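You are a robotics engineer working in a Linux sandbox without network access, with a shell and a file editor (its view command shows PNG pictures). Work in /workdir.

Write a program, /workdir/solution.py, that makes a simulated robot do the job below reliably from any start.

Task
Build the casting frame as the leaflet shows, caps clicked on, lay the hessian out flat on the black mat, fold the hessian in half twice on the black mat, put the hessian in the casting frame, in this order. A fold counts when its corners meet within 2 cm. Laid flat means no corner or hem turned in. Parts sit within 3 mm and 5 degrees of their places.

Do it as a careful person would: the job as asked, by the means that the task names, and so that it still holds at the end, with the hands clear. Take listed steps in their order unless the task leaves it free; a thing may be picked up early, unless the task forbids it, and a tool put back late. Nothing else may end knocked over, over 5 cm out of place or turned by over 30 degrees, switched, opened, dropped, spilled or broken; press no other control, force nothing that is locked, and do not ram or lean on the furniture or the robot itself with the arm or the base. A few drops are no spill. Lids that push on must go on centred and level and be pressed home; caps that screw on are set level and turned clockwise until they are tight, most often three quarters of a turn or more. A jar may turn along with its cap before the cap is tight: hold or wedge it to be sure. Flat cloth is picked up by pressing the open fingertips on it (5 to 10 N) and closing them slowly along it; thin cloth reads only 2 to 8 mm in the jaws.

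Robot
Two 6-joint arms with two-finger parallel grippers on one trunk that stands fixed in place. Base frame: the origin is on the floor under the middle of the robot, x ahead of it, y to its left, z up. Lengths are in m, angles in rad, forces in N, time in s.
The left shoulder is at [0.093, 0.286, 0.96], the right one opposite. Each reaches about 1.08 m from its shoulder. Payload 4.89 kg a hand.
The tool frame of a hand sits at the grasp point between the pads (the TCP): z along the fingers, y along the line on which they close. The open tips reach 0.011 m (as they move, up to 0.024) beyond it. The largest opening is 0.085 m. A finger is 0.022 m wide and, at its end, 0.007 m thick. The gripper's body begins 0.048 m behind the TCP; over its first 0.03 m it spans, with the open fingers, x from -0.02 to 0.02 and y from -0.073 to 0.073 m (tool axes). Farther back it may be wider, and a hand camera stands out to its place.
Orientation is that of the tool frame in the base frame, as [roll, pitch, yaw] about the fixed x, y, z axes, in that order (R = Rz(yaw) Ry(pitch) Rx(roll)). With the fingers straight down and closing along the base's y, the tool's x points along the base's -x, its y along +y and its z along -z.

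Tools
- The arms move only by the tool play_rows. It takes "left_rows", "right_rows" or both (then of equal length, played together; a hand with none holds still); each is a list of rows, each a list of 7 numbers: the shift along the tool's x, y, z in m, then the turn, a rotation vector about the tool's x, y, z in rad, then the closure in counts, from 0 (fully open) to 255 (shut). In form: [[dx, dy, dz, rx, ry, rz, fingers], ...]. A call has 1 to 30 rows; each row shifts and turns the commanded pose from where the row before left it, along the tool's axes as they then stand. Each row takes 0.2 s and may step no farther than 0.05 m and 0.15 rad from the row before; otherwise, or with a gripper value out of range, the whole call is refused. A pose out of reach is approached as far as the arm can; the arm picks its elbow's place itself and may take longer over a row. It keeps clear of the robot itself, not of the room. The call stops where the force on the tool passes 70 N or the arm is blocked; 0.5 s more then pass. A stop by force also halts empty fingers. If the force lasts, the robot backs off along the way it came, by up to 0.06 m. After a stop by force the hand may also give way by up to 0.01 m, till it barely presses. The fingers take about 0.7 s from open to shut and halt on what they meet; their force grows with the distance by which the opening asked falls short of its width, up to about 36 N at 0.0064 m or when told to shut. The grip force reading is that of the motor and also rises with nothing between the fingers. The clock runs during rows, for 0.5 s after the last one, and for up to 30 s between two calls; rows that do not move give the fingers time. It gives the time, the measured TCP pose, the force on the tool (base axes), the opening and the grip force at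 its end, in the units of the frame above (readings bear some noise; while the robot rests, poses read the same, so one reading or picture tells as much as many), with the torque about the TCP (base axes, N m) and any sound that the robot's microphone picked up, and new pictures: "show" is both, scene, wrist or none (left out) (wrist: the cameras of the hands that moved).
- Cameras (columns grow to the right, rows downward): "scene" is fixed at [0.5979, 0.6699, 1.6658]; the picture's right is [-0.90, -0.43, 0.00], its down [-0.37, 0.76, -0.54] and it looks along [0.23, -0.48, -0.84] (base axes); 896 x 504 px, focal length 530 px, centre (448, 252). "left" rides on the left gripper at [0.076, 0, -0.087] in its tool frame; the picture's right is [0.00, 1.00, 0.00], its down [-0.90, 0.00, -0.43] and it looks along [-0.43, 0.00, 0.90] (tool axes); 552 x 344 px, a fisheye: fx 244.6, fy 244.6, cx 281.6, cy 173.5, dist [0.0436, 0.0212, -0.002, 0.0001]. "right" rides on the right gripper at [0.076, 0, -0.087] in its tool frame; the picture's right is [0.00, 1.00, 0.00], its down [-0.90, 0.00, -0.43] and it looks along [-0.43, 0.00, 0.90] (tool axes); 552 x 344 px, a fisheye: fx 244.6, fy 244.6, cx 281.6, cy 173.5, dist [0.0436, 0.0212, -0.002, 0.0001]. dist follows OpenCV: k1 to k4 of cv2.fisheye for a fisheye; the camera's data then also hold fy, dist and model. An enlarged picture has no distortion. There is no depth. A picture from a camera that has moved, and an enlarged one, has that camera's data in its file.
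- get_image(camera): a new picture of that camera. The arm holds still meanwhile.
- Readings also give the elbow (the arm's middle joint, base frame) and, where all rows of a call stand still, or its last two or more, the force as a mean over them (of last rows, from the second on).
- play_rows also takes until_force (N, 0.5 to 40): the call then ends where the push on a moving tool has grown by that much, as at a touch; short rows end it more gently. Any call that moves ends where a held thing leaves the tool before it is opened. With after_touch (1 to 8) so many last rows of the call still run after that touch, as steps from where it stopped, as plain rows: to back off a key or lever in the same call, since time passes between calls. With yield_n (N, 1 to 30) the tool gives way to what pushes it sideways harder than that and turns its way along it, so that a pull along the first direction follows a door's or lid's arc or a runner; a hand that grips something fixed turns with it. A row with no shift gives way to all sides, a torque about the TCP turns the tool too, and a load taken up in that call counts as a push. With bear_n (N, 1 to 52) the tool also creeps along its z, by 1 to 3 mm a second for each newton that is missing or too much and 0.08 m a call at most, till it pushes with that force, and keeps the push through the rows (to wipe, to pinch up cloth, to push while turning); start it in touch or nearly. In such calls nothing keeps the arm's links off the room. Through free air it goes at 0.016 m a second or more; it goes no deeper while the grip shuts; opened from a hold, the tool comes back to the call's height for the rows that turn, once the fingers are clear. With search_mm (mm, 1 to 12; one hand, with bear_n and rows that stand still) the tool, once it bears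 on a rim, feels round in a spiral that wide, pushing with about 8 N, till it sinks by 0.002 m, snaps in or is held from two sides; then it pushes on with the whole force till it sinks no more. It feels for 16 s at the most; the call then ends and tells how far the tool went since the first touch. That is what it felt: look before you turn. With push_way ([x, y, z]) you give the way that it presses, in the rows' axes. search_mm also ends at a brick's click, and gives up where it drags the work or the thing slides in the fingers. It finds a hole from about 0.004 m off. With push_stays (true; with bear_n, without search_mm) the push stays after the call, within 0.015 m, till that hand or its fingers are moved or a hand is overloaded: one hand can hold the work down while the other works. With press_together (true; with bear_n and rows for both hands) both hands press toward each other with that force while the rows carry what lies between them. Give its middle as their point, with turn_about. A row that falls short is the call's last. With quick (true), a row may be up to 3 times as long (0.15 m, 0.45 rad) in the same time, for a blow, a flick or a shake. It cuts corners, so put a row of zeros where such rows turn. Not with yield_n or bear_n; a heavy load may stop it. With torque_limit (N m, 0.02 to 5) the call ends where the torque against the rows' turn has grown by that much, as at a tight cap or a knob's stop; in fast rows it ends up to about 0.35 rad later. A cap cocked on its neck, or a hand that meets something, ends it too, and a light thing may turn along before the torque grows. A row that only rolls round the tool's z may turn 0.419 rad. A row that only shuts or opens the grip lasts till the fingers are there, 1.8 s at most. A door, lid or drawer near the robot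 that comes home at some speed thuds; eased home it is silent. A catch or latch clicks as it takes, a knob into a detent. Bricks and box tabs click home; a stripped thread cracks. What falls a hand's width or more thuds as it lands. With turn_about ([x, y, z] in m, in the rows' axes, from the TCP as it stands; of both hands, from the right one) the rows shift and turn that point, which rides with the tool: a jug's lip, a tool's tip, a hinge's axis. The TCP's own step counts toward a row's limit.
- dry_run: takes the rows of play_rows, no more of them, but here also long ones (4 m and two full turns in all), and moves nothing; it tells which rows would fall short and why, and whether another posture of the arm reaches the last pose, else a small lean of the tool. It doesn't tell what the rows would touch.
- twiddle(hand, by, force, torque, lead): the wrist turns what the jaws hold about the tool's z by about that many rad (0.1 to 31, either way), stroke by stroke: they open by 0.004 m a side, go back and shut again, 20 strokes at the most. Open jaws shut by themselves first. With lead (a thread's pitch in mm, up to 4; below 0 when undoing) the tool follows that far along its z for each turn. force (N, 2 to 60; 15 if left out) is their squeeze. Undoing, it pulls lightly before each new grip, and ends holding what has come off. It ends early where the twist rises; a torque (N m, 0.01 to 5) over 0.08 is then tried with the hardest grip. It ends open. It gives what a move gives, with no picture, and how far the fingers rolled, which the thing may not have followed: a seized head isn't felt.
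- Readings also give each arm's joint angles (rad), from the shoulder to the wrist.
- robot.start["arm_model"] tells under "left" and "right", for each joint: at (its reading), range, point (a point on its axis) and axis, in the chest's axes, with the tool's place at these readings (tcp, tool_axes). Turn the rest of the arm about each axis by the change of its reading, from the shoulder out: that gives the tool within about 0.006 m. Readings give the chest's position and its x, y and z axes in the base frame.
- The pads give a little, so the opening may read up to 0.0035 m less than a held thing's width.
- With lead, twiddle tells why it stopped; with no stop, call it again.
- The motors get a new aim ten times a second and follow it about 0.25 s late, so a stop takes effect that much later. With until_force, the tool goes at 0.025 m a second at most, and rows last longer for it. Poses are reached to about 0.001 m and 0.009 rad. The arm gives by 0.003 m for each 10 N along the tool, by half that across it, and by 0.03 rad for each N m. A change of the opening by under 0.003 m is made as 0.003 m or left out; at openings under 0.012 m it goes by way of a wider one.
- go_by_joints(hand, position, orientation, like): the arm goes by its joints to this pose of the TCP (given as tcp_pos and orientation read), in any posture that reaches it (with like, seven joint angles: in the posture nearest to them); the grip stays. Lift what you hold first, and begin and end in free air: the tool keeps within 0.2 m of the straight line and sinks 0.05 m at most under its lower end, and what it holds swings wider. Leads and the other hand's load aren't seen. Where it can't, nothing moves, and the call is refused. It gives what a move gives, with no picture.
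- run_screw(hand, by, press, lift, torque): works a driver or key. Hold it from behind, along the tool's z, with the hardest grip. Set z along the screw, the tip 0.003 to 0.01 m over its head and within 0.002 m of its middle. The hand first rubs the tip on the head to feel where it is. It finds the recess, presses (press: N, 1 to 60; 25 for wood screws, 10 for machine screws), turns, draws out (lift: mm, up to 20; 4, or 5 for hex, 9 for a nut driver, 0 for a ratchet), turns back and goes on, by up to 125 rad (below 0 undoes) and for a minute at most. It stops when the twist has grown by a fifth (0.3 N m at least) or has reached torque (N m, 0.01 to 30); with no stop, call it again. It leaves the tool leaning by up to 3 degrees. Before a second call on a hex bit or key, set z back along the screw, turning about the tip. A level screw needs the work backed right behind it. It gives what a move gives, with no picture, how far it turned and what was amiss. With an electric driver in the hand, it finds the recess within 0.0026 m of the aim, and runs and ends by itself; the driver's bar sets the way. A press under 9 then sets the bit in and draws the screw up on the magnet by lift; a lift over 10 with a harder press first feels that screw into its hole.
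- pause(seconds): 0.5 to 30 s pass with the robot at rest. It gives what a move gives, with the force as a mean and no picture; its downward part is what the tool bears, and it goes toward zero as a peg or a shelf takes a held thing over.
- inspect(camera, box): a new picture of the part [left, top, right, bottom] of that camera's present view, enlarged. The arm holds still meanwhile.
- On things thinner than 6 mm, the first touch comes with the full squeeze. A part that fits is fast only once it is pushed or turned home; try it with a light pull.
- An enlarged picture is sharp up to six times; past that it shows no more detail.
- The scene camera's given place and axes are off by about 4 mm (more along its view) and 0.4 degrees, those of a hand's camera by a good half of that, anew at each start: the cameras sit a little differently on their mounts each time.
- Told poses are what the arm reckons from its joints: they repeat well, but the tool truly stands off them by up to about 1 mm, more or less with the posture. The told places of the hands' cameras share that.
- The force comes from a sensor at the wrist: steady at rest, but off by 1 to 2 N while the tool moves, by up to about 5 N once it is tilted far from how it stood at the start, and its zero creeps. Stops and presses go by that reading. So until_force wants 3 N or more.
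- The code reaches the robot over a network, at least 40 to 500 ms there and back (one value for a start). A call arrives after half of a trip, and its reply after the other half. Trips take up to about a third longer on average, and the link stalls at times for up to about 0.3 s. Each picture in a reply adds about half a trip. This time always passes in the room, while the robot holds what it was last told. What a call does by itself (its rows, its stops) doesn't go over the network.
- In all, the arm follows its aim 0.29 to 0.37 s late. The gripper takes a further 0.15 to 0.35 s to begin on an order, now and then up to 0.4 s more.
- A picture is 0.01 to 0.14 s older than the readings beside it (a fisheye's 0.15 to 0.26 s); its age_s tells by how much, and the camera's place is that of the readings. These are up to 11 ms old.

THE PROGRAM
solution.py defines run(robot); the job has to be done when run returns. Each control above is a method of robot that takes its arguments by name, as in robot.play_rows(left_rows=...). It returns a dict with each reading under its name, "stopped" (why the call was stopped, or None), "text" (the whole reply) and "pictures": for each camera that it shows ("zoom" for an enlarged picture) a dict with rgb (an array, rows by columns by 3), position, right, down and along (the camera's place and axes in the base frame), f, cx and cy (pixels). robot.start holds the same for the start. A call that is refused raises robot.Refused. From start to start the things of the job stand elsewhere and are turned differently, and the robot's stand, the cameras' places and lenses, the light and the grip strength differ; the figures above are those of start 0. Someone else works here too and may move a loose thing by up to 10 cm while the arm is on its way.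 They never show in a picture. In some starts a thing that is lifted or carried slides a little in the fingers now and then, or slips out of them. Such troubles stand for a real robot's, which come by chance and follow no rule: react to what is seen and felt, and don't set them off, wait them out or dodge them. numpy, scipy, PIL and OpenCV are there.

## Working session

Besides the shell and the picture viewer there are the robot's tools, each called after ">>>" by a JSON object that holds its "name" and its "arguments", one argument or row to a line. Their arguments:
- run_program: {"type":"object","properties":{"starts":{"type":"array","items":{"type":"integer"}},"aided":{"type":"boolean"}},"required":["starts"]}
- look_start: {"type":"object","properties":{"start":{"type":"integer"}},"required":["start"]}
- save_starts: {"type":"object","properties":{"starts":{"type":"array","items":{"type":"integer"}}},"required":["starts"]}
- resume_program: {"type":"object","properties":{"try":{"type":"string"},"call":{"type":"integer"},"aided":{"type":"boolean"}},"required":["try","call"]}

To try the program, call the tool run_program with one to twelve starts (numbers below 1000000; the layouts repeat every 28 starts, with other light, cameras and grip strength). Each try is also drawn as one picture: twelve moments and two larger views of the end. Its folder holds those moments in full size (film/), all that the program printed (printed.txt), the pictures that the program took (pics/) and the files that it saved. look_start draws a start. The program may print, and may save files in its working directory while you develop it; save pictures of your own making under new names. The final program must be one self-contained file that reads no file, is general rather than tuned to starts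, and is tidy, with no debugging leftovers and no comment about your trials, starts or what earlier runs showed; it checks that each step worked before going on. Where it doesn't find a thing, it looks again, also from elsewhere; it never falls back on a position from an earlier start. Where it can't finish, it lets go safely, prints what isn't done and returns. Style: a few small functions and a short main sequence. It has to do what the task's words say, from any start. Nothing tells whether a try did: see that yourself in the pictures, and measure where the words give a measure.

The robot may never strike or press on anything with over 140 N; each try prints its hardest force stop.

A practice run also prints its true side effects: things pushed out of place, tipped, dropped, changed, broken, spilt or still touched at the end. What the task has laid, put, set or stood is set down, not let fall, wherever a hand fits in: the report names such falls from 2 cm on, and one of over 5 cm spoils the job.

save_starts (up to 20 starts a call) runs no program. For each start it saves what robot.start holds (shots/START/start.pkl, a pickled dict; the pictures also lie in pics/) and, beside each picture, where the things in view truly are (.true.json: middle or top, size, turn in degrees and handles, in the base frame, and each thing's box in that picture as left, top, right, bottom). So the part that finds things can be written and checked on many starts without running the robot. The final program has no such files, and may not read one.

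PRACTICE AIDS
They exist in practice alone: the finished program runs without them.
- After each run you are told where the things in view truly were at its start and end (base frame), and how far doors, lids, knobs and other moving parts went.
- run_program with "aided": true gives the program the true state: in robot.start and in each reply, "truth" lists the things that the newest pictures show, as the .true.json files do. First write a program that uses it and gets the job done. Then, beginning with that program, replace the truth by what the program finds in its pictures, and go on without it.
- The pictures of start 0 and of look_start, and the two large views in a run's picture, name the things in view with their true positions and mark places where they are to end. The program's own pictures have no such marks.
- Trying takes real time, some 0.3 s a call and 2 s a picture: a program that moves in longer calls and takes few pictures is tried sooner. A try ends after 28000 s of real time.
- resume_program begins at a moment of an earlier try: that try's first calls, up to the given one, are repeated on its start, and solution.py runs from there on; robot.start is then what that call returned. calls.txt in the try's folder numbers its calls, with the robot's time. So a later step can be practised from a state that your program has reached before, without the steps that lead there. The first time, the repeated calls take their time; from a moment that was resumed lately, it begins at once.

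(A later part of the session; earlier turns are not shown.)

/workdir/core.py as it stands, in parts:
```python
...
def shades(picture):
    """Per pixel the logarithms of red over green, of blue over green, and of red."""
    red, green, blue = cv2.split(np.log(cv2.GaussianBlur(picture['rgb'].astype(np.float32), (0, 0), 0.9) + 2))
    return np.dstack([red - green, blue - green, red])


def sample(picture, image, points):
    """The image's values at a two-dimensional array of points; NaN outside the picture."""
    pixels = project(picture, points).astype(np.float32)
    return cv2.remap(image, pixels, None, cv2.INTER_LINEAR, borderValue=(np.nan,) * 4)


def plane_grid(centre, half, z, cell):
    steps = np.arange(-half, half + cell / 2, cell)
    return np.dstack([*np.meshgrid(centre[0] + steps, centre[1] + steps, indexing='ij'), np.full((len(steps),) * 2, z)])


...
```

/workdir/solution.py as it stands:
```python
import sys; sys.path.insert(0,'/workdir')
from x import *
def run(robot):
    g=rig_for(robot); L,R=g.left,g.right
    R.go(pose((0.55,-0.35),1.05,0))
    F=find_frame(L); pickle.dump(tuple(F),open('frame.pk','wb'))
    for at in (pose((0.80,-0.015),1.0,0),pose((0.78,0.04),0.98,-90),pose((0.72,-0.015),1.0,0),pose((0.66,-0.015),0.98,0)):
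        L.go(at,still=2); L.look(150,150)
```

>>> {"name": "run_program", "arguments": {
  "starts": [30,31,32,33,34,35,36,37,38,39,40,41],
  "aided": true
}}

```text
start 30: the program ran to its end; ended at 32 s after 21 calls; force stops 0; side effects: none; picture: runs/052_start30/film.png
truly, at the start (base frame, m): long fence middle [0.936, 0.335, 0.758], turned -96.0 degrees; short fence middle [0.979, 0.015, 0.758], turned -86.0 degrees; long fence middle [1.018, 0.332, 0.758], turned -93.0 degrees; short fence middle [1.033, 0.025, 0.758], turned -94.0 degrees; pin cap middle [0.642, 0.46, 0.749], turned -31.0 degrees; pin cap middle [0.733, 0.477, 0.749], turned 5.0 degrees; pin cap middle [0.804, 0.496, 0.749], turned 8.0 degrees; pin cap middle [0.852, 0.492, 0.749], turned -10.0 degrees; hessian middle [0.782, -0.016, 0.759], its own corners [[0.764, 0.093, 0.743], [0.796, -0.004, 0.743], [0.867, -0.114, 0.743], [0.679, -0.031, 0.743]], 35% lying open; black mat top [0.785, -0.015, 0.742], turned -90.0 degrees; casting frame top [0.77, 0.305, 0.761], turned -90.0 degrees; red peg middle [0.79, -0.26, 0.748], turned -95.0 degrees
truly, at the end (base frame, m): long fence middle [0.936, 0.335, 0.758], turned -96.0 degrees; short fence middle [0.979, 0.015, 0.758], turned -86.0 degrees; long fence middle [1.018, 0.332, 0.758], turned -93.0 degrees; short fence middle [1.033, 0.025, 0.758], turned -94.0 degrees; pin cap middle [0.642, 0.46, 0.749], turned -31.0 degrees; pin cap middle [0.733, 0.477, 0.749], turned 5.0 degrees; pin cap middle [0.804, 0.496, 0.749], turned 8.0 degrees; pin cap middle [0.852, 0.492, 0.749], turned -10.0 degrees; hessian middle [0.782, -0.016, 0.759], its own corners [[0.764, 0.093, 0.743], [0.796, -0.004, 0.743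], [0.867, -0.114, 0.743], [0.679, -0.031, 0.743]], 35% lying open; black mat top [0.785, -0.015, 0.742], turned -90.0 degrees; casting frame top [0.77, 0.305, 0.761], turned -90.0 degrees; red peg middle [0.79, -0.26, 0.748], turned -95.0 degrees; yellow peg middle [0.85, -0.26, 0.748], turned -86.0 degrees

start 31: the program ran to its end; ended at 34 s after 21 calls; force stops 0; side effects: none; picture: runs/052_start31/film.png
truly, at the start (base frame, m): long fence middle [0.944, 0.293, 0.759], turned -92.0 degrees; short fence middle [0.984, 0.016, 0.758], turned -93.0 degrees; long fence middle [1.025, 0.327, 0.758], turned -75.0 degrees; short fence middle [1.044, 0.019, 0.758], turned -88.0 degrees; pin cap middle [0.723, 0.47, 0.749], turned 18.0 degrees; pin cap middle [0.687, 0.496, 0.749], turned 1.0 degrees; pin cap middle [0.924, 0.457, 0.749], turned 5.0 degrees; pin cap middle [0.872, 0.49, 0.749], turned 31.0 degrees; hessian middle [0.782, -0.016, 0.759], its own corners [[0.764, 0.093, 0.743], [0.796, -0.004, 0.743], [0.867, -0.114, 0.743], [0.679, -0.031, 0.743]], 35% lying open; black mat top [0.785, -0.015, 0.742], turned -90.0 degrees; casting frame top [0.77, 0.305, 0.761], turned -90.0 degrees; red peg middle [0.79, -0.26, 0.748], turned -95.0 degrees
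truly, at the end (base frame, m): long fence middle [0.944, 0.293, 0.759], turned -92.0 degrees; short fence middle [0.984, 0.016, 0.758], turned -93.0 degrees; long fence middle [1.025, 0.327, 0.758], turned -75.0 degrees; short fence middle [1.044, 0.019, 0.758], turned -88.0 degrees; pin cap middle [0.723, 0.47, 0.749], turned 18.0 degrees; pin cap middle [0.687, 0.496, 0.749], turned 1.0 degrees; pin cap middle [0.924, 0.457, 0.749], turned 5.0 degrees; pin cap middle [0.872, 0.49, 0.749], turned 31.0 degrees; hessian middle [0.782, -0.016, 0.759], its own corners [[0.764, 0.093, 0.743], [0.796, -0.004, 0.743], [0.867, -0.114, 0.743], [0.679, -0.031, 0.743]], 35% lying open; black mat top [0.785, -0.015, 0.742], turned -90.0 degrees; casting frame top [0.77, 0.305, 0.761], turned -90.0 degrees; red peg middle [0.79, -0.26, 0.748], turned -95.0 degrees; yellow peg middle [0.85, -0.26, 0.748], turned -86.0 degrees

start 32: the program ran to its end; ended at 43 s after 21 calls; force stops 0; side effects: none; picture: runs/052_start32/film.png
truly, at the start (base frame, m): long fence middle [0.937, 0.266, 0.759], turned -89.0 degrees; short fence middle [0.994, 0.053, 0.758], turned -89.0 degrees; long fence middle [1.011, 0.34, 0.758], turned -80.0 degrees; short fence middle [1.046, 0.035, 0.758], turned -92.0 degrees; pin cap middle [0.717, 0.454, 0.749], turned 26.0 degrees; pin cap middle [0.734, 0.499, 0.749], turned -10.0 degrees; pin cap middle [0.688, 0.491, 0.749], turned -3.0 degrees; pin cap middle [0.872, 0.452, 0.749], turned 25.0 degrees; hessian middle [0.782, -0.016, 0.759], its own corners [[0.764, 0.093, 0.743], [0.796, -0.004, 0.743], [0.867, -0.114, 0.743], [0.679, -0.031, 0.743]], 35% lying open; black mat top [0.785, -0.015, 0.742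], turned -90.0 degrees; casting frame top [0.77, 0.305, 0.761], turned -90.0 degrees
truly, at the end (base frame, m): long fence middle [0.937, 0.266, 0.759], turned -89.0 degrees; short fence middle [0.994, 0.053, 0.758], turned -89.0 degrees; long fence middle [1.011, 0.34, 0.758], turned -80.0 degrees; short fence middle [1.046, 0.035, 0.758], turned -92.0 degrees; pin cap middle [0.717, 0.454, 0.749], turned 26.0 degrees; pin cap middle [0.734, 0.499, 0.749], turned -10.0 degrees; pin cap middle [0.688, 0.491, 0.749], turned -3.0 degrees; pin cap middle [0.872, 0.452, 0.749], turned 25.0 degrees; hessian middle [0.782, -0.016, 0.759], its own corners [[0.764, 0.093, 0.743], [0.796, -0.004, 0.743], [0.867, -0.114, 0.743], [0.679, -0.031, 0.743]], 35% lying open; black mat top [0.785, -0.015, 0.742], turned -90.0 degrees; casting frame top [0.77, 0.305, 0.761], turned -90.0 degrees; red peg middle [0.79, -0.26, 0.748], turned -95.0 degrees; yellow peg middle [0.85, -0.26, 0.748], turned -86.0 degrees

start 33: the program ran to its end; ended at 33 s after 21 calls; force stops 0; side effects: none; picture: runs/052_start33/film.png
truly, at the start (base frame, m): long fence middle [0.934, 0.347, 0.758], turned -86.0 degrees; short fence middle [0.987, 0.051, 0.758], turned -88.0 degrees; long fence middle [0.993, 0.315, 0.758], turned -97.0 degrees; short fence middle [1.03, 0.02, 0.758], turned -90.0 degrees; pin cap middle [0.646, 0.475, 0.749], turned -5.0 degrees; pin cap middle [0.774, 0.486, 0.749], turned -21.0 degrees; pin cap middle [0.706, 0.49, 0.749], turned 7.0 degrees; pin cap middle [0.828, 0.503, 0.749], turned -2.0 degrees; hessian middle [0.782, -0.016, 0.759], its own corners [[0.764, 0.093, 0.743], [0.796, -0.004, 0.743], [0.867, -0.114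, 0.743], [0.679, -0.031, 0.743]], 35% lying open; black mat top [0.785, -0.015, 0.742], turned -90.0 degrees; casting frame top [0.77, 0.305, 0.761], turned -90.0 degrees; red peg middle [0.79, -0.26, 0.748], turned -95.0 degrees
truly, at the end (base frame, m): long fence middle [0.934, 0.347, 0.758], turned -86.0 degrees; short fence middle [0.987, 0.051, 0.758], turned -88.0 degrees; long fence middle [0.993, 0.315, 0.758], turned -97.0 degrees; short fence middle [1.03, 0.02, 0.758], turned -90.0 degrees; pin cap middle [0.646, 0.475, 0.749], turned -5.0 degrees; pin cap middle [0.774, 0.486, 0.749], turned -21.0 degrees; pin cap middle [0.706, 0.49, 0.749], turned 7.0 degrees; pin cap middle [0.828, 0.503, 0.749], turned -2.0 degrees; hessian middle [0.782, -0.016, 0.759], its own corners [[0.764, 0.093, 0.743], [0.796, -0.004, 0.743], [0.867, -0.114, 0.743], [0.679, -0.031, 0.743]], 35% lying open; black mat top [0.785, -0.015, 0.742], turned -90.0 degrees; casting frame top [0.77, 0.305, 0.761], turned -90.0 degrees; red peg middle [0.79, -0.26, 0.748], turned -95.0 degrees; yellow peg middle [0.85, -0.26, 0.748], turned -86.0 degrees

start 34: the program ran to its end; ended at 34 s after 21 calls; force stops 0; side effects: none; picture: runs/052_start34/film.png
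truly, at the start (base frame, m): long fence middle [0.948, 0.293, 0.759], turned -88.0 degrees; short fence middle [0.981, 0.041, 0.758], turned -92.0 degrees; long fence middle [1.025, 0.312, 0.758], turned -103.0 degrees; short fence middle [1.03, 0.056, 0.758], turned -93.0 degrees; pin cap middle [0.62, 0.449, 0.749], turned 13.0 degrees; pin cap middle [0.749, 0.456, 0.749], turned -32.0 degrees; pin cap middle [0.746, 0.497, 0.749], turned 23.0 degrees; pin cap middle [0.942, 0.473, 0.749], turned 10.0 degrees; hessian middle [0.782, -0.016, 0.759], its own corners [[0.764, 0.093, 0.743], [0.796, -0.004, 0.743], [0.867, -0.114, 0.743], [0.679, -0.031, 0.743]], 35% lying open; black mat top [0.785, -0.015, 0.742], turned -90.0 degrees; casting frame top [0.77, 0.305, 0.761], turned -90.0 degrees; red peg middle [0.79, -0.26, 0.748], turned -95.0 degrees
truly, at the end (base frame, m): long fence middle [0.948, 0.293, 0.759], turned -88.0 degrees; short fence middle [0.981, 0.041, 0.758], turned -92.0 degrees; long fence middle [1.025, 0.312, 0.758], turned -103.0 degrees; short fence middle [1.03, 0.056, 0.758], turned -93.0 degrees; pin cap middle [0.62, 0.449, 0.749], turned 13.0 degrees; pin cap middle [0.749, 0.456, 0.749], turned -32.0 degrees; pin cap middle [0.746, 0.497, 0.749], turned 23.0 degrees; pin cap middle [0.942, 0.473, 0.749], turned 10.0 degrees; hessian middle [0.782, -0.016, 0.759], its own corners [[0.764, 0.093, 0.743], [0.796, -0.004, 0.743], [0.867, -0.114, 0.743], [0.679, -0.031, 0.743]], 35% lying open; black mat top [0.785, -0.015, 0.742], turned -90.0 degrees; casting frame top [0.77, 0.305, 0.761], turned -90.0 degrees; red peg middle [0.79, -0.26, 0.748], turned -95.0 degrees; yellow peg middle [0.85, -0.26, 0.748], turned -86.0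 degrees

start 35: the program ran to its end; ended at 37 s after 21 calls; force stops 0; side effects: none; picture: runs/052_start35/film.png
truly, at the start (base frame, m): long fence middle [0.943, 0.278, 0.759], turned -85.0 degrees; short fence middle [0.982, 0.015, 0.758], turned -92.0 degrees; long fence middle [0.998, 0.296, 0.758], turned -86.0 degrees; short fence middle [1.03, 0.02, 0.758], turned -90.0 degrees; pin cap middle [0.642, 0.486, 0.749], turned -10.0 degrees; pin cap middle [0.697, 0.462, 0.749], turned -15.0 degrees; pin cap middle [0.921, 0.476, 0.749], turned 12.0 degrees; pin cap middle [0.74, 0.494, 0.749], turned -4.0 degrees; hessian middle [0.782, -0.016, 0.759], its own corners [[0.764, 0.093, 0.743], [0.796, -0.004, 0.743], [0.867, -0.114, 0.743], [0.679, -0.031, 0.743]], 35% lying open; black mat top [0.785, -0.015, 0.742], turned -90.0 degrees; casting frame top [0.77, 0.305, 0.761], turned -90.0 degrees; red peg middle [0.79, -0.26, 0.748], turned -95.0 degrees
truly, at the end (base frame, m): long fence middle [0.943, 0.278, 0.759], turned -85.0 degrees; short fence middle [0.982, 0.015, 0.758], turned -92.0 degrees; long fence middle [0.998, 0.296, 0.758], turned -86.0 degrees; short fence middle [1.03, 0.02, 0.758], turned -90.0 degrees; pin cap middle [0.642, 0.486, 0.749], turned -10.0 degrees; pin cap middle [0.697, 0.462, 0.749], turned -15.0 degrees; pin cap middle [0.921, 0.476, 0.749], turned 12.0 degrees; pin cap middle [0.74, 0.494, 0.749], turned -4.0 degrees; hessian middle [0.782, -0.016, 0.759], its own corners [[0.764, 0.093, 0.743], [0.796, -0.004, 0.743], [0.867, -0.114, 0.743], [0.679, -0.031, 0.743]], 35% lying open; black mat top [0.785, -0.015, 0.742], turned -90.0 degrees; casting frame top [0.77, 0.305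, 0.761], turned -90.0 degrees; red peg middle [0.79, -0.26, 0.748], turned -95.0 degrees; yellow peg middle [0.85, -0.26, 0.748], turned -86.0 degrees

start 36: the program ran to its end; ended at 41 s after 21 calls; force stops 0; side effects: none; picture: runs/052_start36/film.png
truly, at the start (base frame, m): long fence middle [0.953, 0.33, 0.758], turned -88.0 degrees; short fence middle [0.985, 0.023, 0.758], turned -88.0 degrees; long fence middle [1.026, 0.291, 0.758], turned -91.0 degrees; short fence middle [1.03, 0.02, 0.758], turned -90.0 degrees; pin cap middle [0.656, 0.474, 0.749], turned -30.0 degrees; pin cap middle [0.733, 0.471, 0.749], turned -27.0 degrees; pin cap middle [0.806, 0.451, 0.749], turned 3.0 degrees; pin cap middle [0.921, 0.483, 0.749], turned -10.0 degrees; hessian middle [0.782, -0.016, 0.759], its own corners [[0.764, 0.093, 0.743], [0.796, -0.004, 0.743], [0.867, -0.114, 0.743], [0.679, -0.031, 0.743]], 35% lying open; black mat top [0.785, -0.015, 0.742], turned -90.0 degrees; casting frame top [0.77, 0.305, 0.761], turned -90.0 degrees
truly, at the end (base frame, m): long fence middle [0.953, 0.33, 0.758], turned -88.0 degrees; short fence middle [0.985, 0.023, 0.758], turned -88.0 degrees; long fence middle [1.026, 0.291, 0.758], turned -91.0 degrees; short fence middle [1.03, 0.02, 0.758], turned -90.0 degrees; pin cap middle [0.656, 0.474, 0.749], turned -30.0 degrees; pin cap middle [0.733, 0.471, 0.749], turned -27.0 degrees; pin cap middle [0.806, 0.451, 0.749], turned 3.0 degrees; pin cap middle [0.921, 0.483, 0.749], turned -10.0 degrees; hessian middle [0.782, -0.016, 0.759], its own corners [[0.764, 0.093, 0.743], [0.796, -0.004, 0.743], [0.867, -0.114, 0.743], [0.679, -0.031, 0.743]], 35% lying open; black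 mat top [0.785, -0.015, 0.742], turned -90.0 degrees; casting frame top [0.77, 0.305, 0.761], turned -90.0 degrees; red peg middle [0.79, -0.26, 0.748], turned -95.0 degrees; yellow peg middle [0.85, -0.26, 0.748], turned -86.0 degrees

start 37: the program ran to its end; ended at 40 s after 21 calls; force stops 0; side effects: none; picture: runs/052_start37/film.png
truly, at the start (base frame, m): long fence middle [0.958, 0.301, 0.758], turned -90.0 degrees; short fence middle [0.987, 0.039, 0.758], turned -95.0 degrees; long fence middle [0.993, 0.302, 0.758], turned -90.0 degrees; short fence middle [1.03, 0.02, 0.758], turned -90.0 degrees; pin cap middle [0.662, 0.451, 0.749], turned 19.0 degrees; pin cap middle [0.716, 0.491, 0.749], turned 28.0 degrees; pin cap middle [0.801, 0.481, 0.749], turned -32.0 degrees; pin cap middle [0.843, 0.459, 0.749], turned 21.0 degrees; hessian middle [0.782, -0.016, 0.759], its own corners [[0.764, 0.093, 0.743], [0.796, -0.004, 0.743], [0.867, -0.114, 0.743], [0.679, -0.031, 0.743]], 35% lying open; black mat top [0.785, -0.015, 0.742], turned -90.0 degrees; casting frame top [0.77, 0.305, 0.761], turned -90.0 degrees; red peg middle [0.79, -0.26, 0.748], turned -95.0 degrees; yellow peg middle [0.85, -0.26, 0.748], turned -86.0 degrees
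truly, at the end (base frame, m): long fence middle [0.958, 0.301, 0.758], turned -90.0 degrees; short fence middle [0.987, 0.039, 0.758], turned -95.0 degrees; long fence middle [0.993, 0.302, 0.758], turned -90.0 degrees; short fence middle [1.03, 0.02, 0.758], turned -90.0 degrees; pin cap middle [0.662, 0.451, 0.749], turned 19.0 degrees; pin cap middle [0.716, 0.491, 0.749], turned 28.0 degrees; pin cap middle [0.801, 0.481, 0.749], turned -32.0 degrees; pin cap middle [0.843, 0.459, 0.749], turned 21.0 degrees; hessian middle [0.782, -0.016, 0.759], its own corners [[0.764, 0.093, 0.743], [0.796, -0.004, 0.743], [0.867, -0.114, 0.743], [0.679, -0.031, 0.743]], 35% lying open; black mat top [0.785, -0.015, 0.742], turned -90.0 degrees; casting frame top [0.77, 0.305, 0.761], turned -90.0 degrees; red peg middle [0.79, -0.26, 0.748], turned -95.0 degrees; yellow peg middle [0.85, -0.26, 0.748], turned -86.0 degrees

start 38: the program ran to its end; ended at 43 s after 21 calls; force stops 0; side effects: none; picture: runs/052_start38/film.png
truly, at the start (base frame, m): long fence middle [0.953, 0.342, 0.758], turned -88.0 degrees; short fence middle [0.98, 0.02, 0.758], turned -90.0 degrees; long fence middle [1.017, 0.282, 0.758], turned -96.0 degrees; short fence middle [1.03, 0.02, 0.758], turned -90.0 degrees; pin cap middle [0.634, 0.468, 0.749], turned 38.0 degrees; pin cap middle [0.753, 0.497, 0.749], turned 8.0 degrees; pin cap middle [0.811, 0.475, 0.749], turned 1.0 degrees; pin cap middle [0.893, 0.449, 0.749], turned -10.0 degrees; hessian middle [0.782, -0.016, 0.759], its own corners [[0.764, 0.093, 0.743], [0.796, -0.004, 0.743], [0.867, -0.114, 0.743], [0.679, -0.031, 0.743]], 35% lying open; black mat top [0.785, -0.015, 0.742],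 turned -90.0 degrees; casting frame top [0.77, 0.305, 0.761], turned -90.0 degrees
truly, at the end (base frame, m): long fence middle [0.953, 0.342, 0.758], turned -88.0 degrees; short fence middle [0.98, 0.02, 0.758], turned -90.0 degrees; long fence middle [1.017, 0.282, 0.758], turned -96.0 degrees; short fence middle [1.03, 0.02, 0.758], turned -90.0 degrees; pin cap middle [0.634, 0.468, 0.749], turned 38.0 degrees; pin cap middle [0.753, 0.497, 0.749], turned 8.0 degrees; pin cap middle [0.811, 0.475, 0.749], turned 1.0 degrees; pin cap middle [0.893, 0.449, 0.749], turned -10.0 degrees; hessian middle [0.782, -0.016, 0.759], its own corners [[0.764, 0.093, 0.743], [0.796, -0.004, 0.743], [0.867, -0.114, 0.743], [0.679, -0.031, 0.743]], 35% lying open; black mat top [0.785, -0.015, 0.742], turned -90.0 degrees; casting frame top [0.77, 0.305, 0.761], turned -90.0 degrees; red peg middle [0.79, -0.26, 0.748], turned -95.0 degrees; yellow peg middle [0.85, -0.26, 0.748], turned -86.0 degrees

start 39: the program ran to its end; ended at 40 s after 21 calls; force stops 0; side effects: none; picture: runs/052_start39/film.png
truly, at the start (base frame, m): long fence middle [0.939, 0.339, 0.758], turned -89.0 degrees; short fence middle [0.977, 0.027, 0.758], turned -90.0 degrees; long fence middle [1.011, 0.31, 0.758], turned -96.0 degrees; short fence middle [1.012, 0.051, 0.758], turned -90.0 degrees; pin cap middle [0.71, 0.507, 0.749], turned -17.0 degrees; pin cap middle [0.674, 0.468, 0.749], turned -26.0 degrees; pin cap middle [0.76, 0.472, 0.749], turned 24.0 degrees; pin cap middle [0.869, 0.5, 0.749], turned 18.0 degrees; hessian middle [0.782, -0.016, 0.759], its own corners [[0.764, 0.093, 0.743], [0.796, -0.004, 0.743], [0.867, -0.114, 0.743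], [0.679, -0.031, 0.743]], 35% lying open; black mat top [0.785, -0.015, 0.742], turned -90.0 degrees; casting frame top [0.77, 0.305, 0.761], turned -90.0 degrees; red peg middle [0.79, -0.26, 0.748], turned -95.0 degrees
truly, at the end (base frame, m): long fence middle [0.939, 0.339, 0.758], turned -89.0 degrees; short fence middle [0.977, 0.027, 0.758], turned -90.0 degrees; long fence middle [1.011, 0.31, 0.758], turned -96.0 degrees; short fence middle [1.012, 0.051, 0.758], turned -90.0 degrees; pin cap middle [0.71, 0.507, 0.749], turned -17.0 degrees; pin cap middle [0.674, 0.468, 0.749], turned -26.0 degrees; pin cap middle [0.76, 0.472, 0.749], turned 24.0 degrees; pin cap middle [0.869, 0.5, 0.749], turned 18.0 degrees; hessian middle [0.782, -0.016, 0.759], its own corners [[0.764, 0.093, 0.743], [0.796, -0.004, 0.743], [0.867, -0.114, 0.743], [0.679, -0.031, 0.743]], 35% lying open; black mat top [0.785, -0.015, 0.742], turned -90.0 degrees; casting frame top [0.77, 0.305, 0.761], turned -90.0 degrees; red peg middle [0.79, -0.26, 0.748], turned -95.0 degrees; yellow peg middle [0.85, -0.26, 0.748], turned -86.0 degrees

start 40: the program ran to its end; ended at 44 s after 21 calls; force stops 0; side effects: none; picture: runs/052_start40/film.png
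truly, at the start (base frame, m): long fence middle [0.939, 0.346, 0.758], turned -89.0 degrees; short fence middle [0.985, 0.018, 0.758], turned -95.0 degrees; long fence middle [1.008, 0.295, 0.758], turned -93.0 degrees; short fence middle [1.032, 0.027, 0.758], turned -90.0 degrees; pin cap middle [0.633, 0.465, 0.749], turned 22.0 degrees; pin cap middle [0.685, 0.471, 0.749], turned 23.0 degrees; pin cap middle [0.752, 0.497, 0.749], turned -32.0 degrees; pin cap middle [0.793, 0.481, 0.749], turned 14.0 degrees; hessian middle [0.782, -0.016, 0.759], its own corners [[0.764, 0.093, 0.743], [0.796, -0.004, 0.743], [0.867, -0.114, 0.743], [0.679, -0.031, 0.743]], 35% lying open; black mat top [0.785, -0.015, 0.742], turned -90.0 degrees; casting frame top [0.77, 0.305, 0.761], turned -90.0 degrees; red peg middle [0.79, -0.26, 0.748], turned -95.0 degrees
truly, at the end (base frame, m): long fence middle [0.939, 0.346, 0.758], turned -89.0 degrees; short fence middle [0.985, 0.018, 0.758], turned -95.0 degrees; long fence middle [1.008, 0.295, 0.758], turned -93.0 degrees; short fence middle [1.032, 0.027, 0.758], turned -90.0 degrees; pin cap middle [0.633, 0.465, 0.749], turned 22.0 degrees; pin cap middle [0.685, 0.471, 0.749], turned 23.0 degrees; pin cap middle [0.752, 0.497, 0.749], turned -32.0 degrees; pin cap middle [0.793, 0.481, 0.749], turned 14.0 degrees; hessian middle [0.782, -0.016, 0.759], its own corners [[0.764, 0.093, 0.743], [0.796, -0.004, 0.743], [0.867, -0.114, 0.743], [0.679, -0.031, 0.743]], 35% lying open; black mat top [0.785, -0.015, 0.742], turned -90.0 degrees; casting frame top [0.77, 0.305, 0.761], turned -90.0 degrees; red peg middle [0.79, -0.26, 0.748], turned -95.0 degrees; yellow peg middle [0.85, -0.26, 0.748], turned -86.0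 degrees

start 41: the program ran to its end; ended at 32 s after 21 calls; force stops 0; side effects: none; picture: runs/052_start41/film.png
truly, at the start (base frame, m): long fence middle [0.953, 0.307, 0.758], turned -92.0 degrees; short fence middle [0.992, 0.048, 0.758], turned -92.0 degrees; long fence middle [1.035, 0.297, 0.758], turned -90.0 degrees; short fence middle [1.031, 0.048, 0.758], turned -90.0 degrees; pin cap middle [0.64, 0.452, 0.749], turned 11.0 degrees; pin cap middle [0.809, 0.508, 0.749], turned 4.0 degrees; pin cap middle [0.789, 0.464, 0.749], turned -32.0 degrees; pin cap middle [0.95, 0.473, 0.749], turned -7.0 degrees; hessian middle [0.782, -0.016, 0.759], its own corners [[0.764, 0.093, 0.743], [0.796, -0.004, 0.743], [0.867, -0.114, 0.743], [0.679, -0.031, 0.743]], 35% lying open; black mat top [0.785, -0.015, 0.742], turned -90.0 degrees; casting frame top [0.77, 0.305, 0.761], turned -90.0 degrees; red peg middle [0.79, -0.26, 0.748], turned -95.0 degrees
truly, at the end (base frame, m): long fence middle [0.953, 0.307, 0.758], turned -92.0 degrees; short fence middle [0.992, 0.048, 0.758], turned -92.0 degrees; long fence middle [1.035, 0.297, 0.758], turned -90.0 degrees; short fence middle [1.031, 0.048, 0.758], turned -90.0 degrees; pin cap middle [0.64, 0.452, 0.749], turned 11.0 degrees; pin cap middle [0.809, 0.508, 0.749], turned 4.0 degrees; pin cap middle [0.789, 0.464, 0.749], turned -32.0 degrees; pin cap middle [0.95, 0.473, 0.749], turned -7.0 degrees; hessian middle [0.782, -0.016, 0.759], its own corners [[0.764, 0.093, 0.743], [0.796, -0.004, 0.743], [0.867, -0.114, 0.743], [0.679, -0.031, 0.743]], 35% lying open; black mat top [0.785, -0.015, 0.742], turned -90.0 degrees; casting frame top [0.77, 0.305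, 0.761], turned -90.0 degrees; red peg middle [0.79, -0.26, 0.748], turned -95.0 degrees; yellow peg middle [0.85, -0.26, 0.748], turned -86.0 degrees
```

```bash
cd /workdir && python3 ortho.py '(0.76,-0.015)' 0.2 052_start30:-4 052_start31:-3 052_start32:-2 052_start33:-1 052_start34:-4 052_start35:-4 && python3 - <<'E'
import cv2
a=cv2.imread('/workdir/v/a.jpg'); cv2.imwrite('/workdir/v/a.jpg',cv2.resize(a,None,fx=0.85,fy=0.85,interpolation=cv2.INTER_AREA))
E
```

```text
(no output)
```

View /workdir/v/a.jpg

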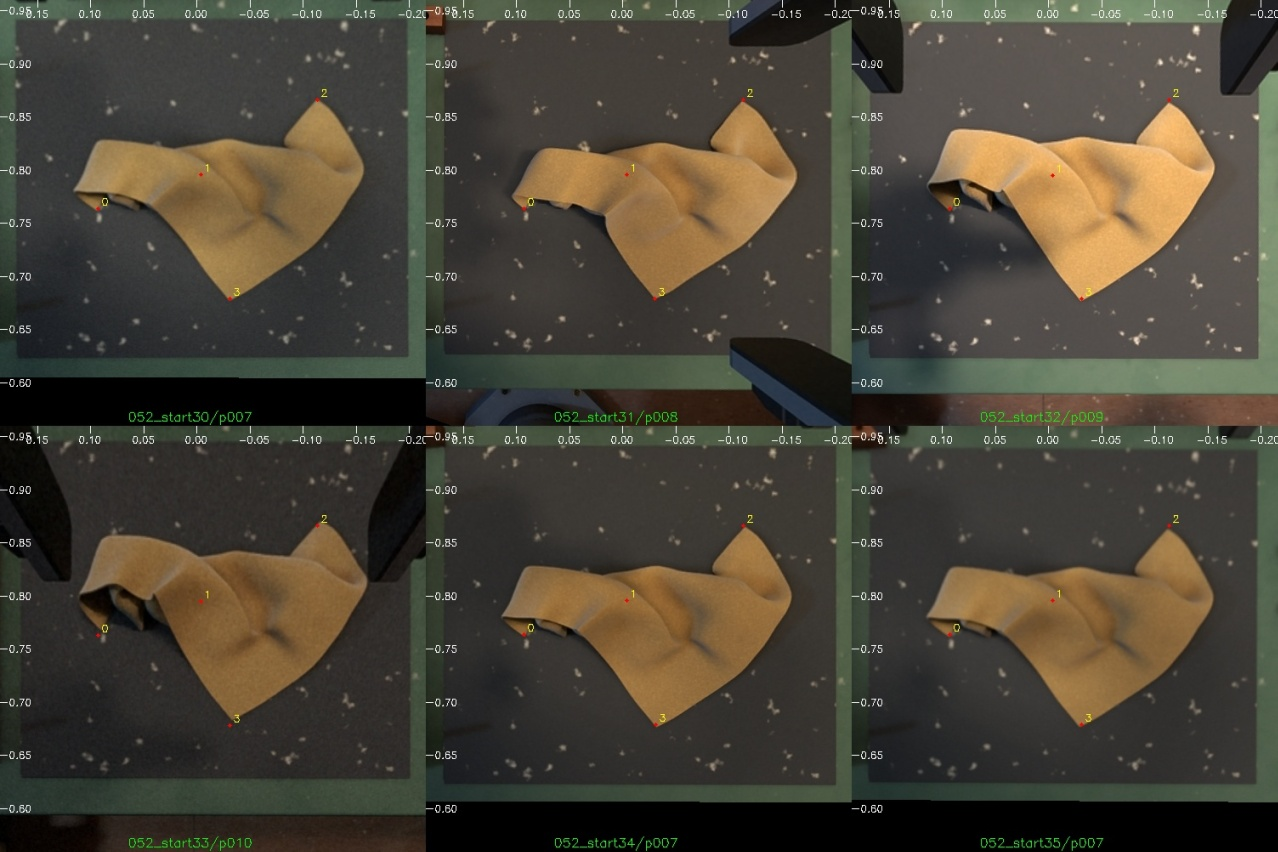

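```bash
cd /workdir && cat runs/037_start10/solution.py | tail -n +4; cat runs/038_start10/solution.py | tail -n +4; cut -c1-200 runs/038_start10/printed.txt; sed -n 4,12p runs/039_start10/solution.py
```

```text
    g=rig_for(robot); L,R=g.left,g.right
    c=C(g)
    g.move({L:pose((0.62,0.3),1.0,-93),R:pose((0.82,-0.12),0.9,78)})
    cpinch(R,c[2],168,78,din=0.04,dout=-0.005,z0=0.83); near(R); rep(g,'R')
    R.go(pose((0.87,-0.14),0.80,78,(0,15)),step=0.015); near(R); c=C()
    L.go(pose((0.68,0.0),0.88,-93)); L.look()
    cpinch(L,c[3],-3,-93,din=0.044,dout=-0.006,z0=0.83); near(L); rep(g,'L')
    g.move({L:pose((0.70,0.02),0.92,-100),R:pose((0.81,-0.14),0.92,20)},W(g,0.78,1.07,0.18),step=0.025)
    g.move(W(g,0.78,1.07,0.26),step=0.003,until_force=3); w=L.pose[1]-R.pose[1]-0.005; print(w); near(R); rep(g,'taut')
    V=lambda x,z,lean=0:W(g,x,z,w,lean)
    g.move(V(0.93,1.05),step=0.02,still=4); print(L.pose,R.pose); scene(g,(0.85,0,0.85),80); rep(g,'far')
    g.move(V(0.93,1.02),V(0.87,0.985),V(0.79,0.90),V(0.72,0.83),V(0.68,0.795),V(0.668,0.775),step=0.014); near(L); near(R); rep(g,'low')
    for h,az in((L,-45),(R,45)): h.feel(shifted(h.pose,(0,0,-0.02)),4)
    g.move({h:(shifted(h.pose,-0.022*heading(az)),0.044) for h,az in((L,-45),(R,45))},jaw=0.003,bear_n=5,still=1); near(L); near(R); rep(g,'spread')
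    top(g); rep(g,'end')
    g=rig_for(robot); L,R=g.left,g.right
    c=C(g)
    g.move({L:pose((0.62,0.3),1.0,-93),R:pose((0.82,-0.12),0.9,78)})
    cpinch(R,c[2],168,78,din=0.04,dout=0.004,z0=0.83,tilt=2); near(R); rep(g,'R')
    R.go(pose((0.87,-0.14),0.80,78,(0,15)),step=0.015); c=C(g)
    L.go(pose((0.68,0.0),0.88,-93))
    cpinch(L,c[3],-3,-93,din=0.044,dout=-0.006,z0=0.83); near(L); rep(g,'L')
    g.move({L:pose((0.70,0.02),0.92,-100),R:pose((0.81,-0.14),0.92,20)},W(g,0.78,1.07,0.18),step=0.025)
    g.move(W(g,0.78,1.07,0.26),step=0.003,until_force=3); w=L.pose[1]-R.pose[1]-0.005; print(w); near(R); rep(g,'taut')
    V=lambda x,z,lean=0:W(g,x,z,w,lean)
    g.move(V(0.93,1.05),step=0.02,still=4); print(L.pose,R.pose); scene(g,(0.85,0,0.85),80); rep(g,'far')
    g.move(V(0.93,1.02),V(0.87,0.985),V(0.79,0.90),V(0.72,0.83),V(0.68,0.795),V(0.668,0.775),step=0.014); near(L); near(R); rep(g,'low')
    for h,az in((L,-45),(R,45)): h.feel(shifted(h.pose,(0,0,-0.02)),4)
    g.move({h:(shifted(h.pose,-0.022*heading(az)),0.044) for h,az in((L,-45),(R,45))},jaw=0.003,bear_n=5,still=1); near(L); near(R); rep(g,'spread')
    top(g); rep(g,'end')
pinch right z 0.7643 w 0.002 0.002 True [ 0.8292 -0.1049  0.7671]
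R [[0.765, 0.095, 0.743], [0.796, -0.004, 0.743], [0.829, -0.105, 0.763], [0.679, -0.031, 0.743]] 0.33 0.798
pinch left z 0.7657 w 0.002 0.002 True [ 0.7386 -0.0539  0.7669]
L [[0.795, 0.113, 0.746], [0.795, -0.005, 0.743], [0.869, -0.139, 0.795], [0.731, -0.054, 0.742]] 0.36 0.795
0.2128
taut [[0.789, 0.127, 0.82], [0.805, -0.119, 0.812], [0.781, -0.126, 1.066], [0.776, 0.096, 1.038]] 0.2 1.066
[   0.9296    0.0924    1.0501 -135.2783   15.679    -5.618 ] [  0.9302  -0.1225   1.0503 -45.3191  14.2313   4.7209]
far [[0.94, 0.128, 0.804], [0.953, -0.119, 0.794], [0.932, -0.124, 1.046], [0.935, 0.092, 1.017]] 0.19 1.046
low [[0.895, 0.12, 0.743], [0.912, -0.131, 0.743], [0.669, -0.122, 0.771], [0.667, 0.093, 0.743]] 0.94 0.771
spread [[0.895, 0.12, 0.743], [0.912, -0.131, 0.743], [0.643, -0.136, 0.753], [0.646, 0.112, 0.743]] 0.98 0.76
end [[0.895, 0.12, 0.743], [0.912, -0.131, 0.743], [0.641, -0.14, 0.744], [0.646, 0.112, 0.743]] 0.98 0.76
    g=rig_for(robot); L,R=g.left,g.right
    c=C(g)
    sp={L:(c[3,:2]+(0.02,-0.02),-135),R:(c[2,:2]+(0.02,0.02),-45)}
    g.move({h:(pose(p,0.82,y),0.03) for h,(p,y) in sp.items()},{h:pose(p,0.772,y) for h,(p,y) in sp.items()},still=1)
    g.move({h:None for h in sp},still=4,bear_n=4); print(L.pose[2],R.pose[2])
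    g.move({h:shifted(h.pose,(-0.015,0.002*h.side)) for h in sp},step=0.004,bear_n=4); near(L); rep(g,'drag')
    g.move({h:shifted(h.pose,(0,0,0.04)) for h in sp}); c=C(g); rep(g,'smooth')
    a,b=(c[0]+c[3])[:2]/2,(c[1]+c[2])[:2]/2; u=unit(a-b); yaw=bearing(u)
    mpinch(g,{L:(a-0.025*u,yaw-180),R:(b+0.025*u,yaw-180)}); near(L); near(R); rep(g,'pinched')
```

```bash
cd /workdir && cat > /tmp/s.py <<'E'
import sys,pickle,glob,cv2,numpy as np
sys.path.insert(0,'/workdir')
from core import *
fs=['runs/046_start10/p004.pkl','runs/050_start10/p001.pkl','runs/039_start10/p009.pkl','runs/051_start10/p014.pkl','runs/052_start32/p009.pkl']
rows=[]
for f in fs:
    p=pickle.load(open(f,'rb')); s=shades(p)
    ims=[p['rgb'][...,::-1],cv2.applyColorMap(np.uint8(np.clip((-s[...,1]+0.4)/1.2*255,0,255)),cv2.COLORMAP_JET),cv2.applyColorMap(np.uint8(np.clip((s[...,2]-2.5)/3*255,0,255)),cv2.COLORMAP_JET)]
    rows.append(np.vstack([cv2.resize(i,(290,290),interpolation=cv2.INTER_AREA) for i in ims]))
cv2.imwrite('v/a.jpg',np.hstack(rows))
for f in sorted(glob.glob('runs/052*/p009.pkl')):
    p=pickle.load(open(f,'rb')); s=shades(p); out=[]
    for c in ((0.71,-0.04),(0.90,0.0),(0.66,0.12),(0.61,-0.1),(0.575,-0.1)):
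        out.append(np.round(np.nanmedian(sample(p,s,plane_grid(c,0.008,0.742,0.001)).reshape(-1,3),0),2))
    print(f[9:16],*out)
E
python3 /tmp/s.py
```

```text
start30 [ 0.22 -0.51  5.12] [-0.01 -0.02  4.18] [-0.03  0.02  3.98] [-0.24 -0.18  4.2 ] [ 0.22 -0.15  3.97]
start31 [ 0.29 -0.57  5.26] [ 0.07 -0.09  4.29] [ 0.04 -0.02  4.04] [-0.16 -0.25  4.44] [ 0.27 -0.17  4.13]
start32 [ 0.28 -0.52  5.45] [ 0.07 -0.05  4.57] [-0.    0.05  3.99] [-0.15 -0.23  4.79] [ 0.26 -0.16  4.4 ]
start33 [ 0.29 -0.55  4.96] [ 0.06 -0.05  3.99] [0.02 0.01 3.67] [-0.18 -0.22  4.14] [ 0.29 -0.23  3.99]
start34 [ 0.29 -0.57  5.11] [ 0.06 -0.09  4.15] [0.02 0.01 3.81] [-0.18 -0.25  4.27] [ 0.27 -0.18  4.07]
start35 [ 0.26 -0.53  5.15] [ 0.03 -0.04  4.18] [ 0.01 -0.    4.  ] [-0.2  -0.21  4.27] [ 0.26 -0.2   4.11]
start36 [ 0.37 -0.57  5.06] [ 0.17 -0.07  4.12] [0.1  0.   3.72] [-0.08 -0.26  4.26] [ 0.38 -0.23  4.08]
start37 [ 0.29 -0.59  5.33] [ 0.09 -0.1   4.35] [ 0.04 -0.04  3.94] [-0.14 -0.28  4.64] [ 0.31 -0.26  4.24]
start38 [ 0.3  -0.52  5.1 ] [ 0.06 -0.04  4.22] [0.02 0.03 3.84] [-0.18 -0.19  4.22] [ 0.28 -0.17  4.08]
start39 [ 0.28 -0.55  5.15] [ 0.06 -0.06  4.16] [ 0.03 -0.02  3.89] [-0.16 -0.23  4.36] [ 0.3  -0.24  4.1 ]
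start40 [ 0.28 -0.56  5.2 ] [ 0.06 -0.08  4.31] [0.   0.01 3.87] [-0.17 -0.23  4.39] [ 0.27 -0.18  4.15]
start41 [ 0.24 -0.46  5.23] [0.03 0.   4.37] [-0.02  0.09  3.87] [-0.2  -0.15  4.48] [ 0.25 -0.11  4.08]
```

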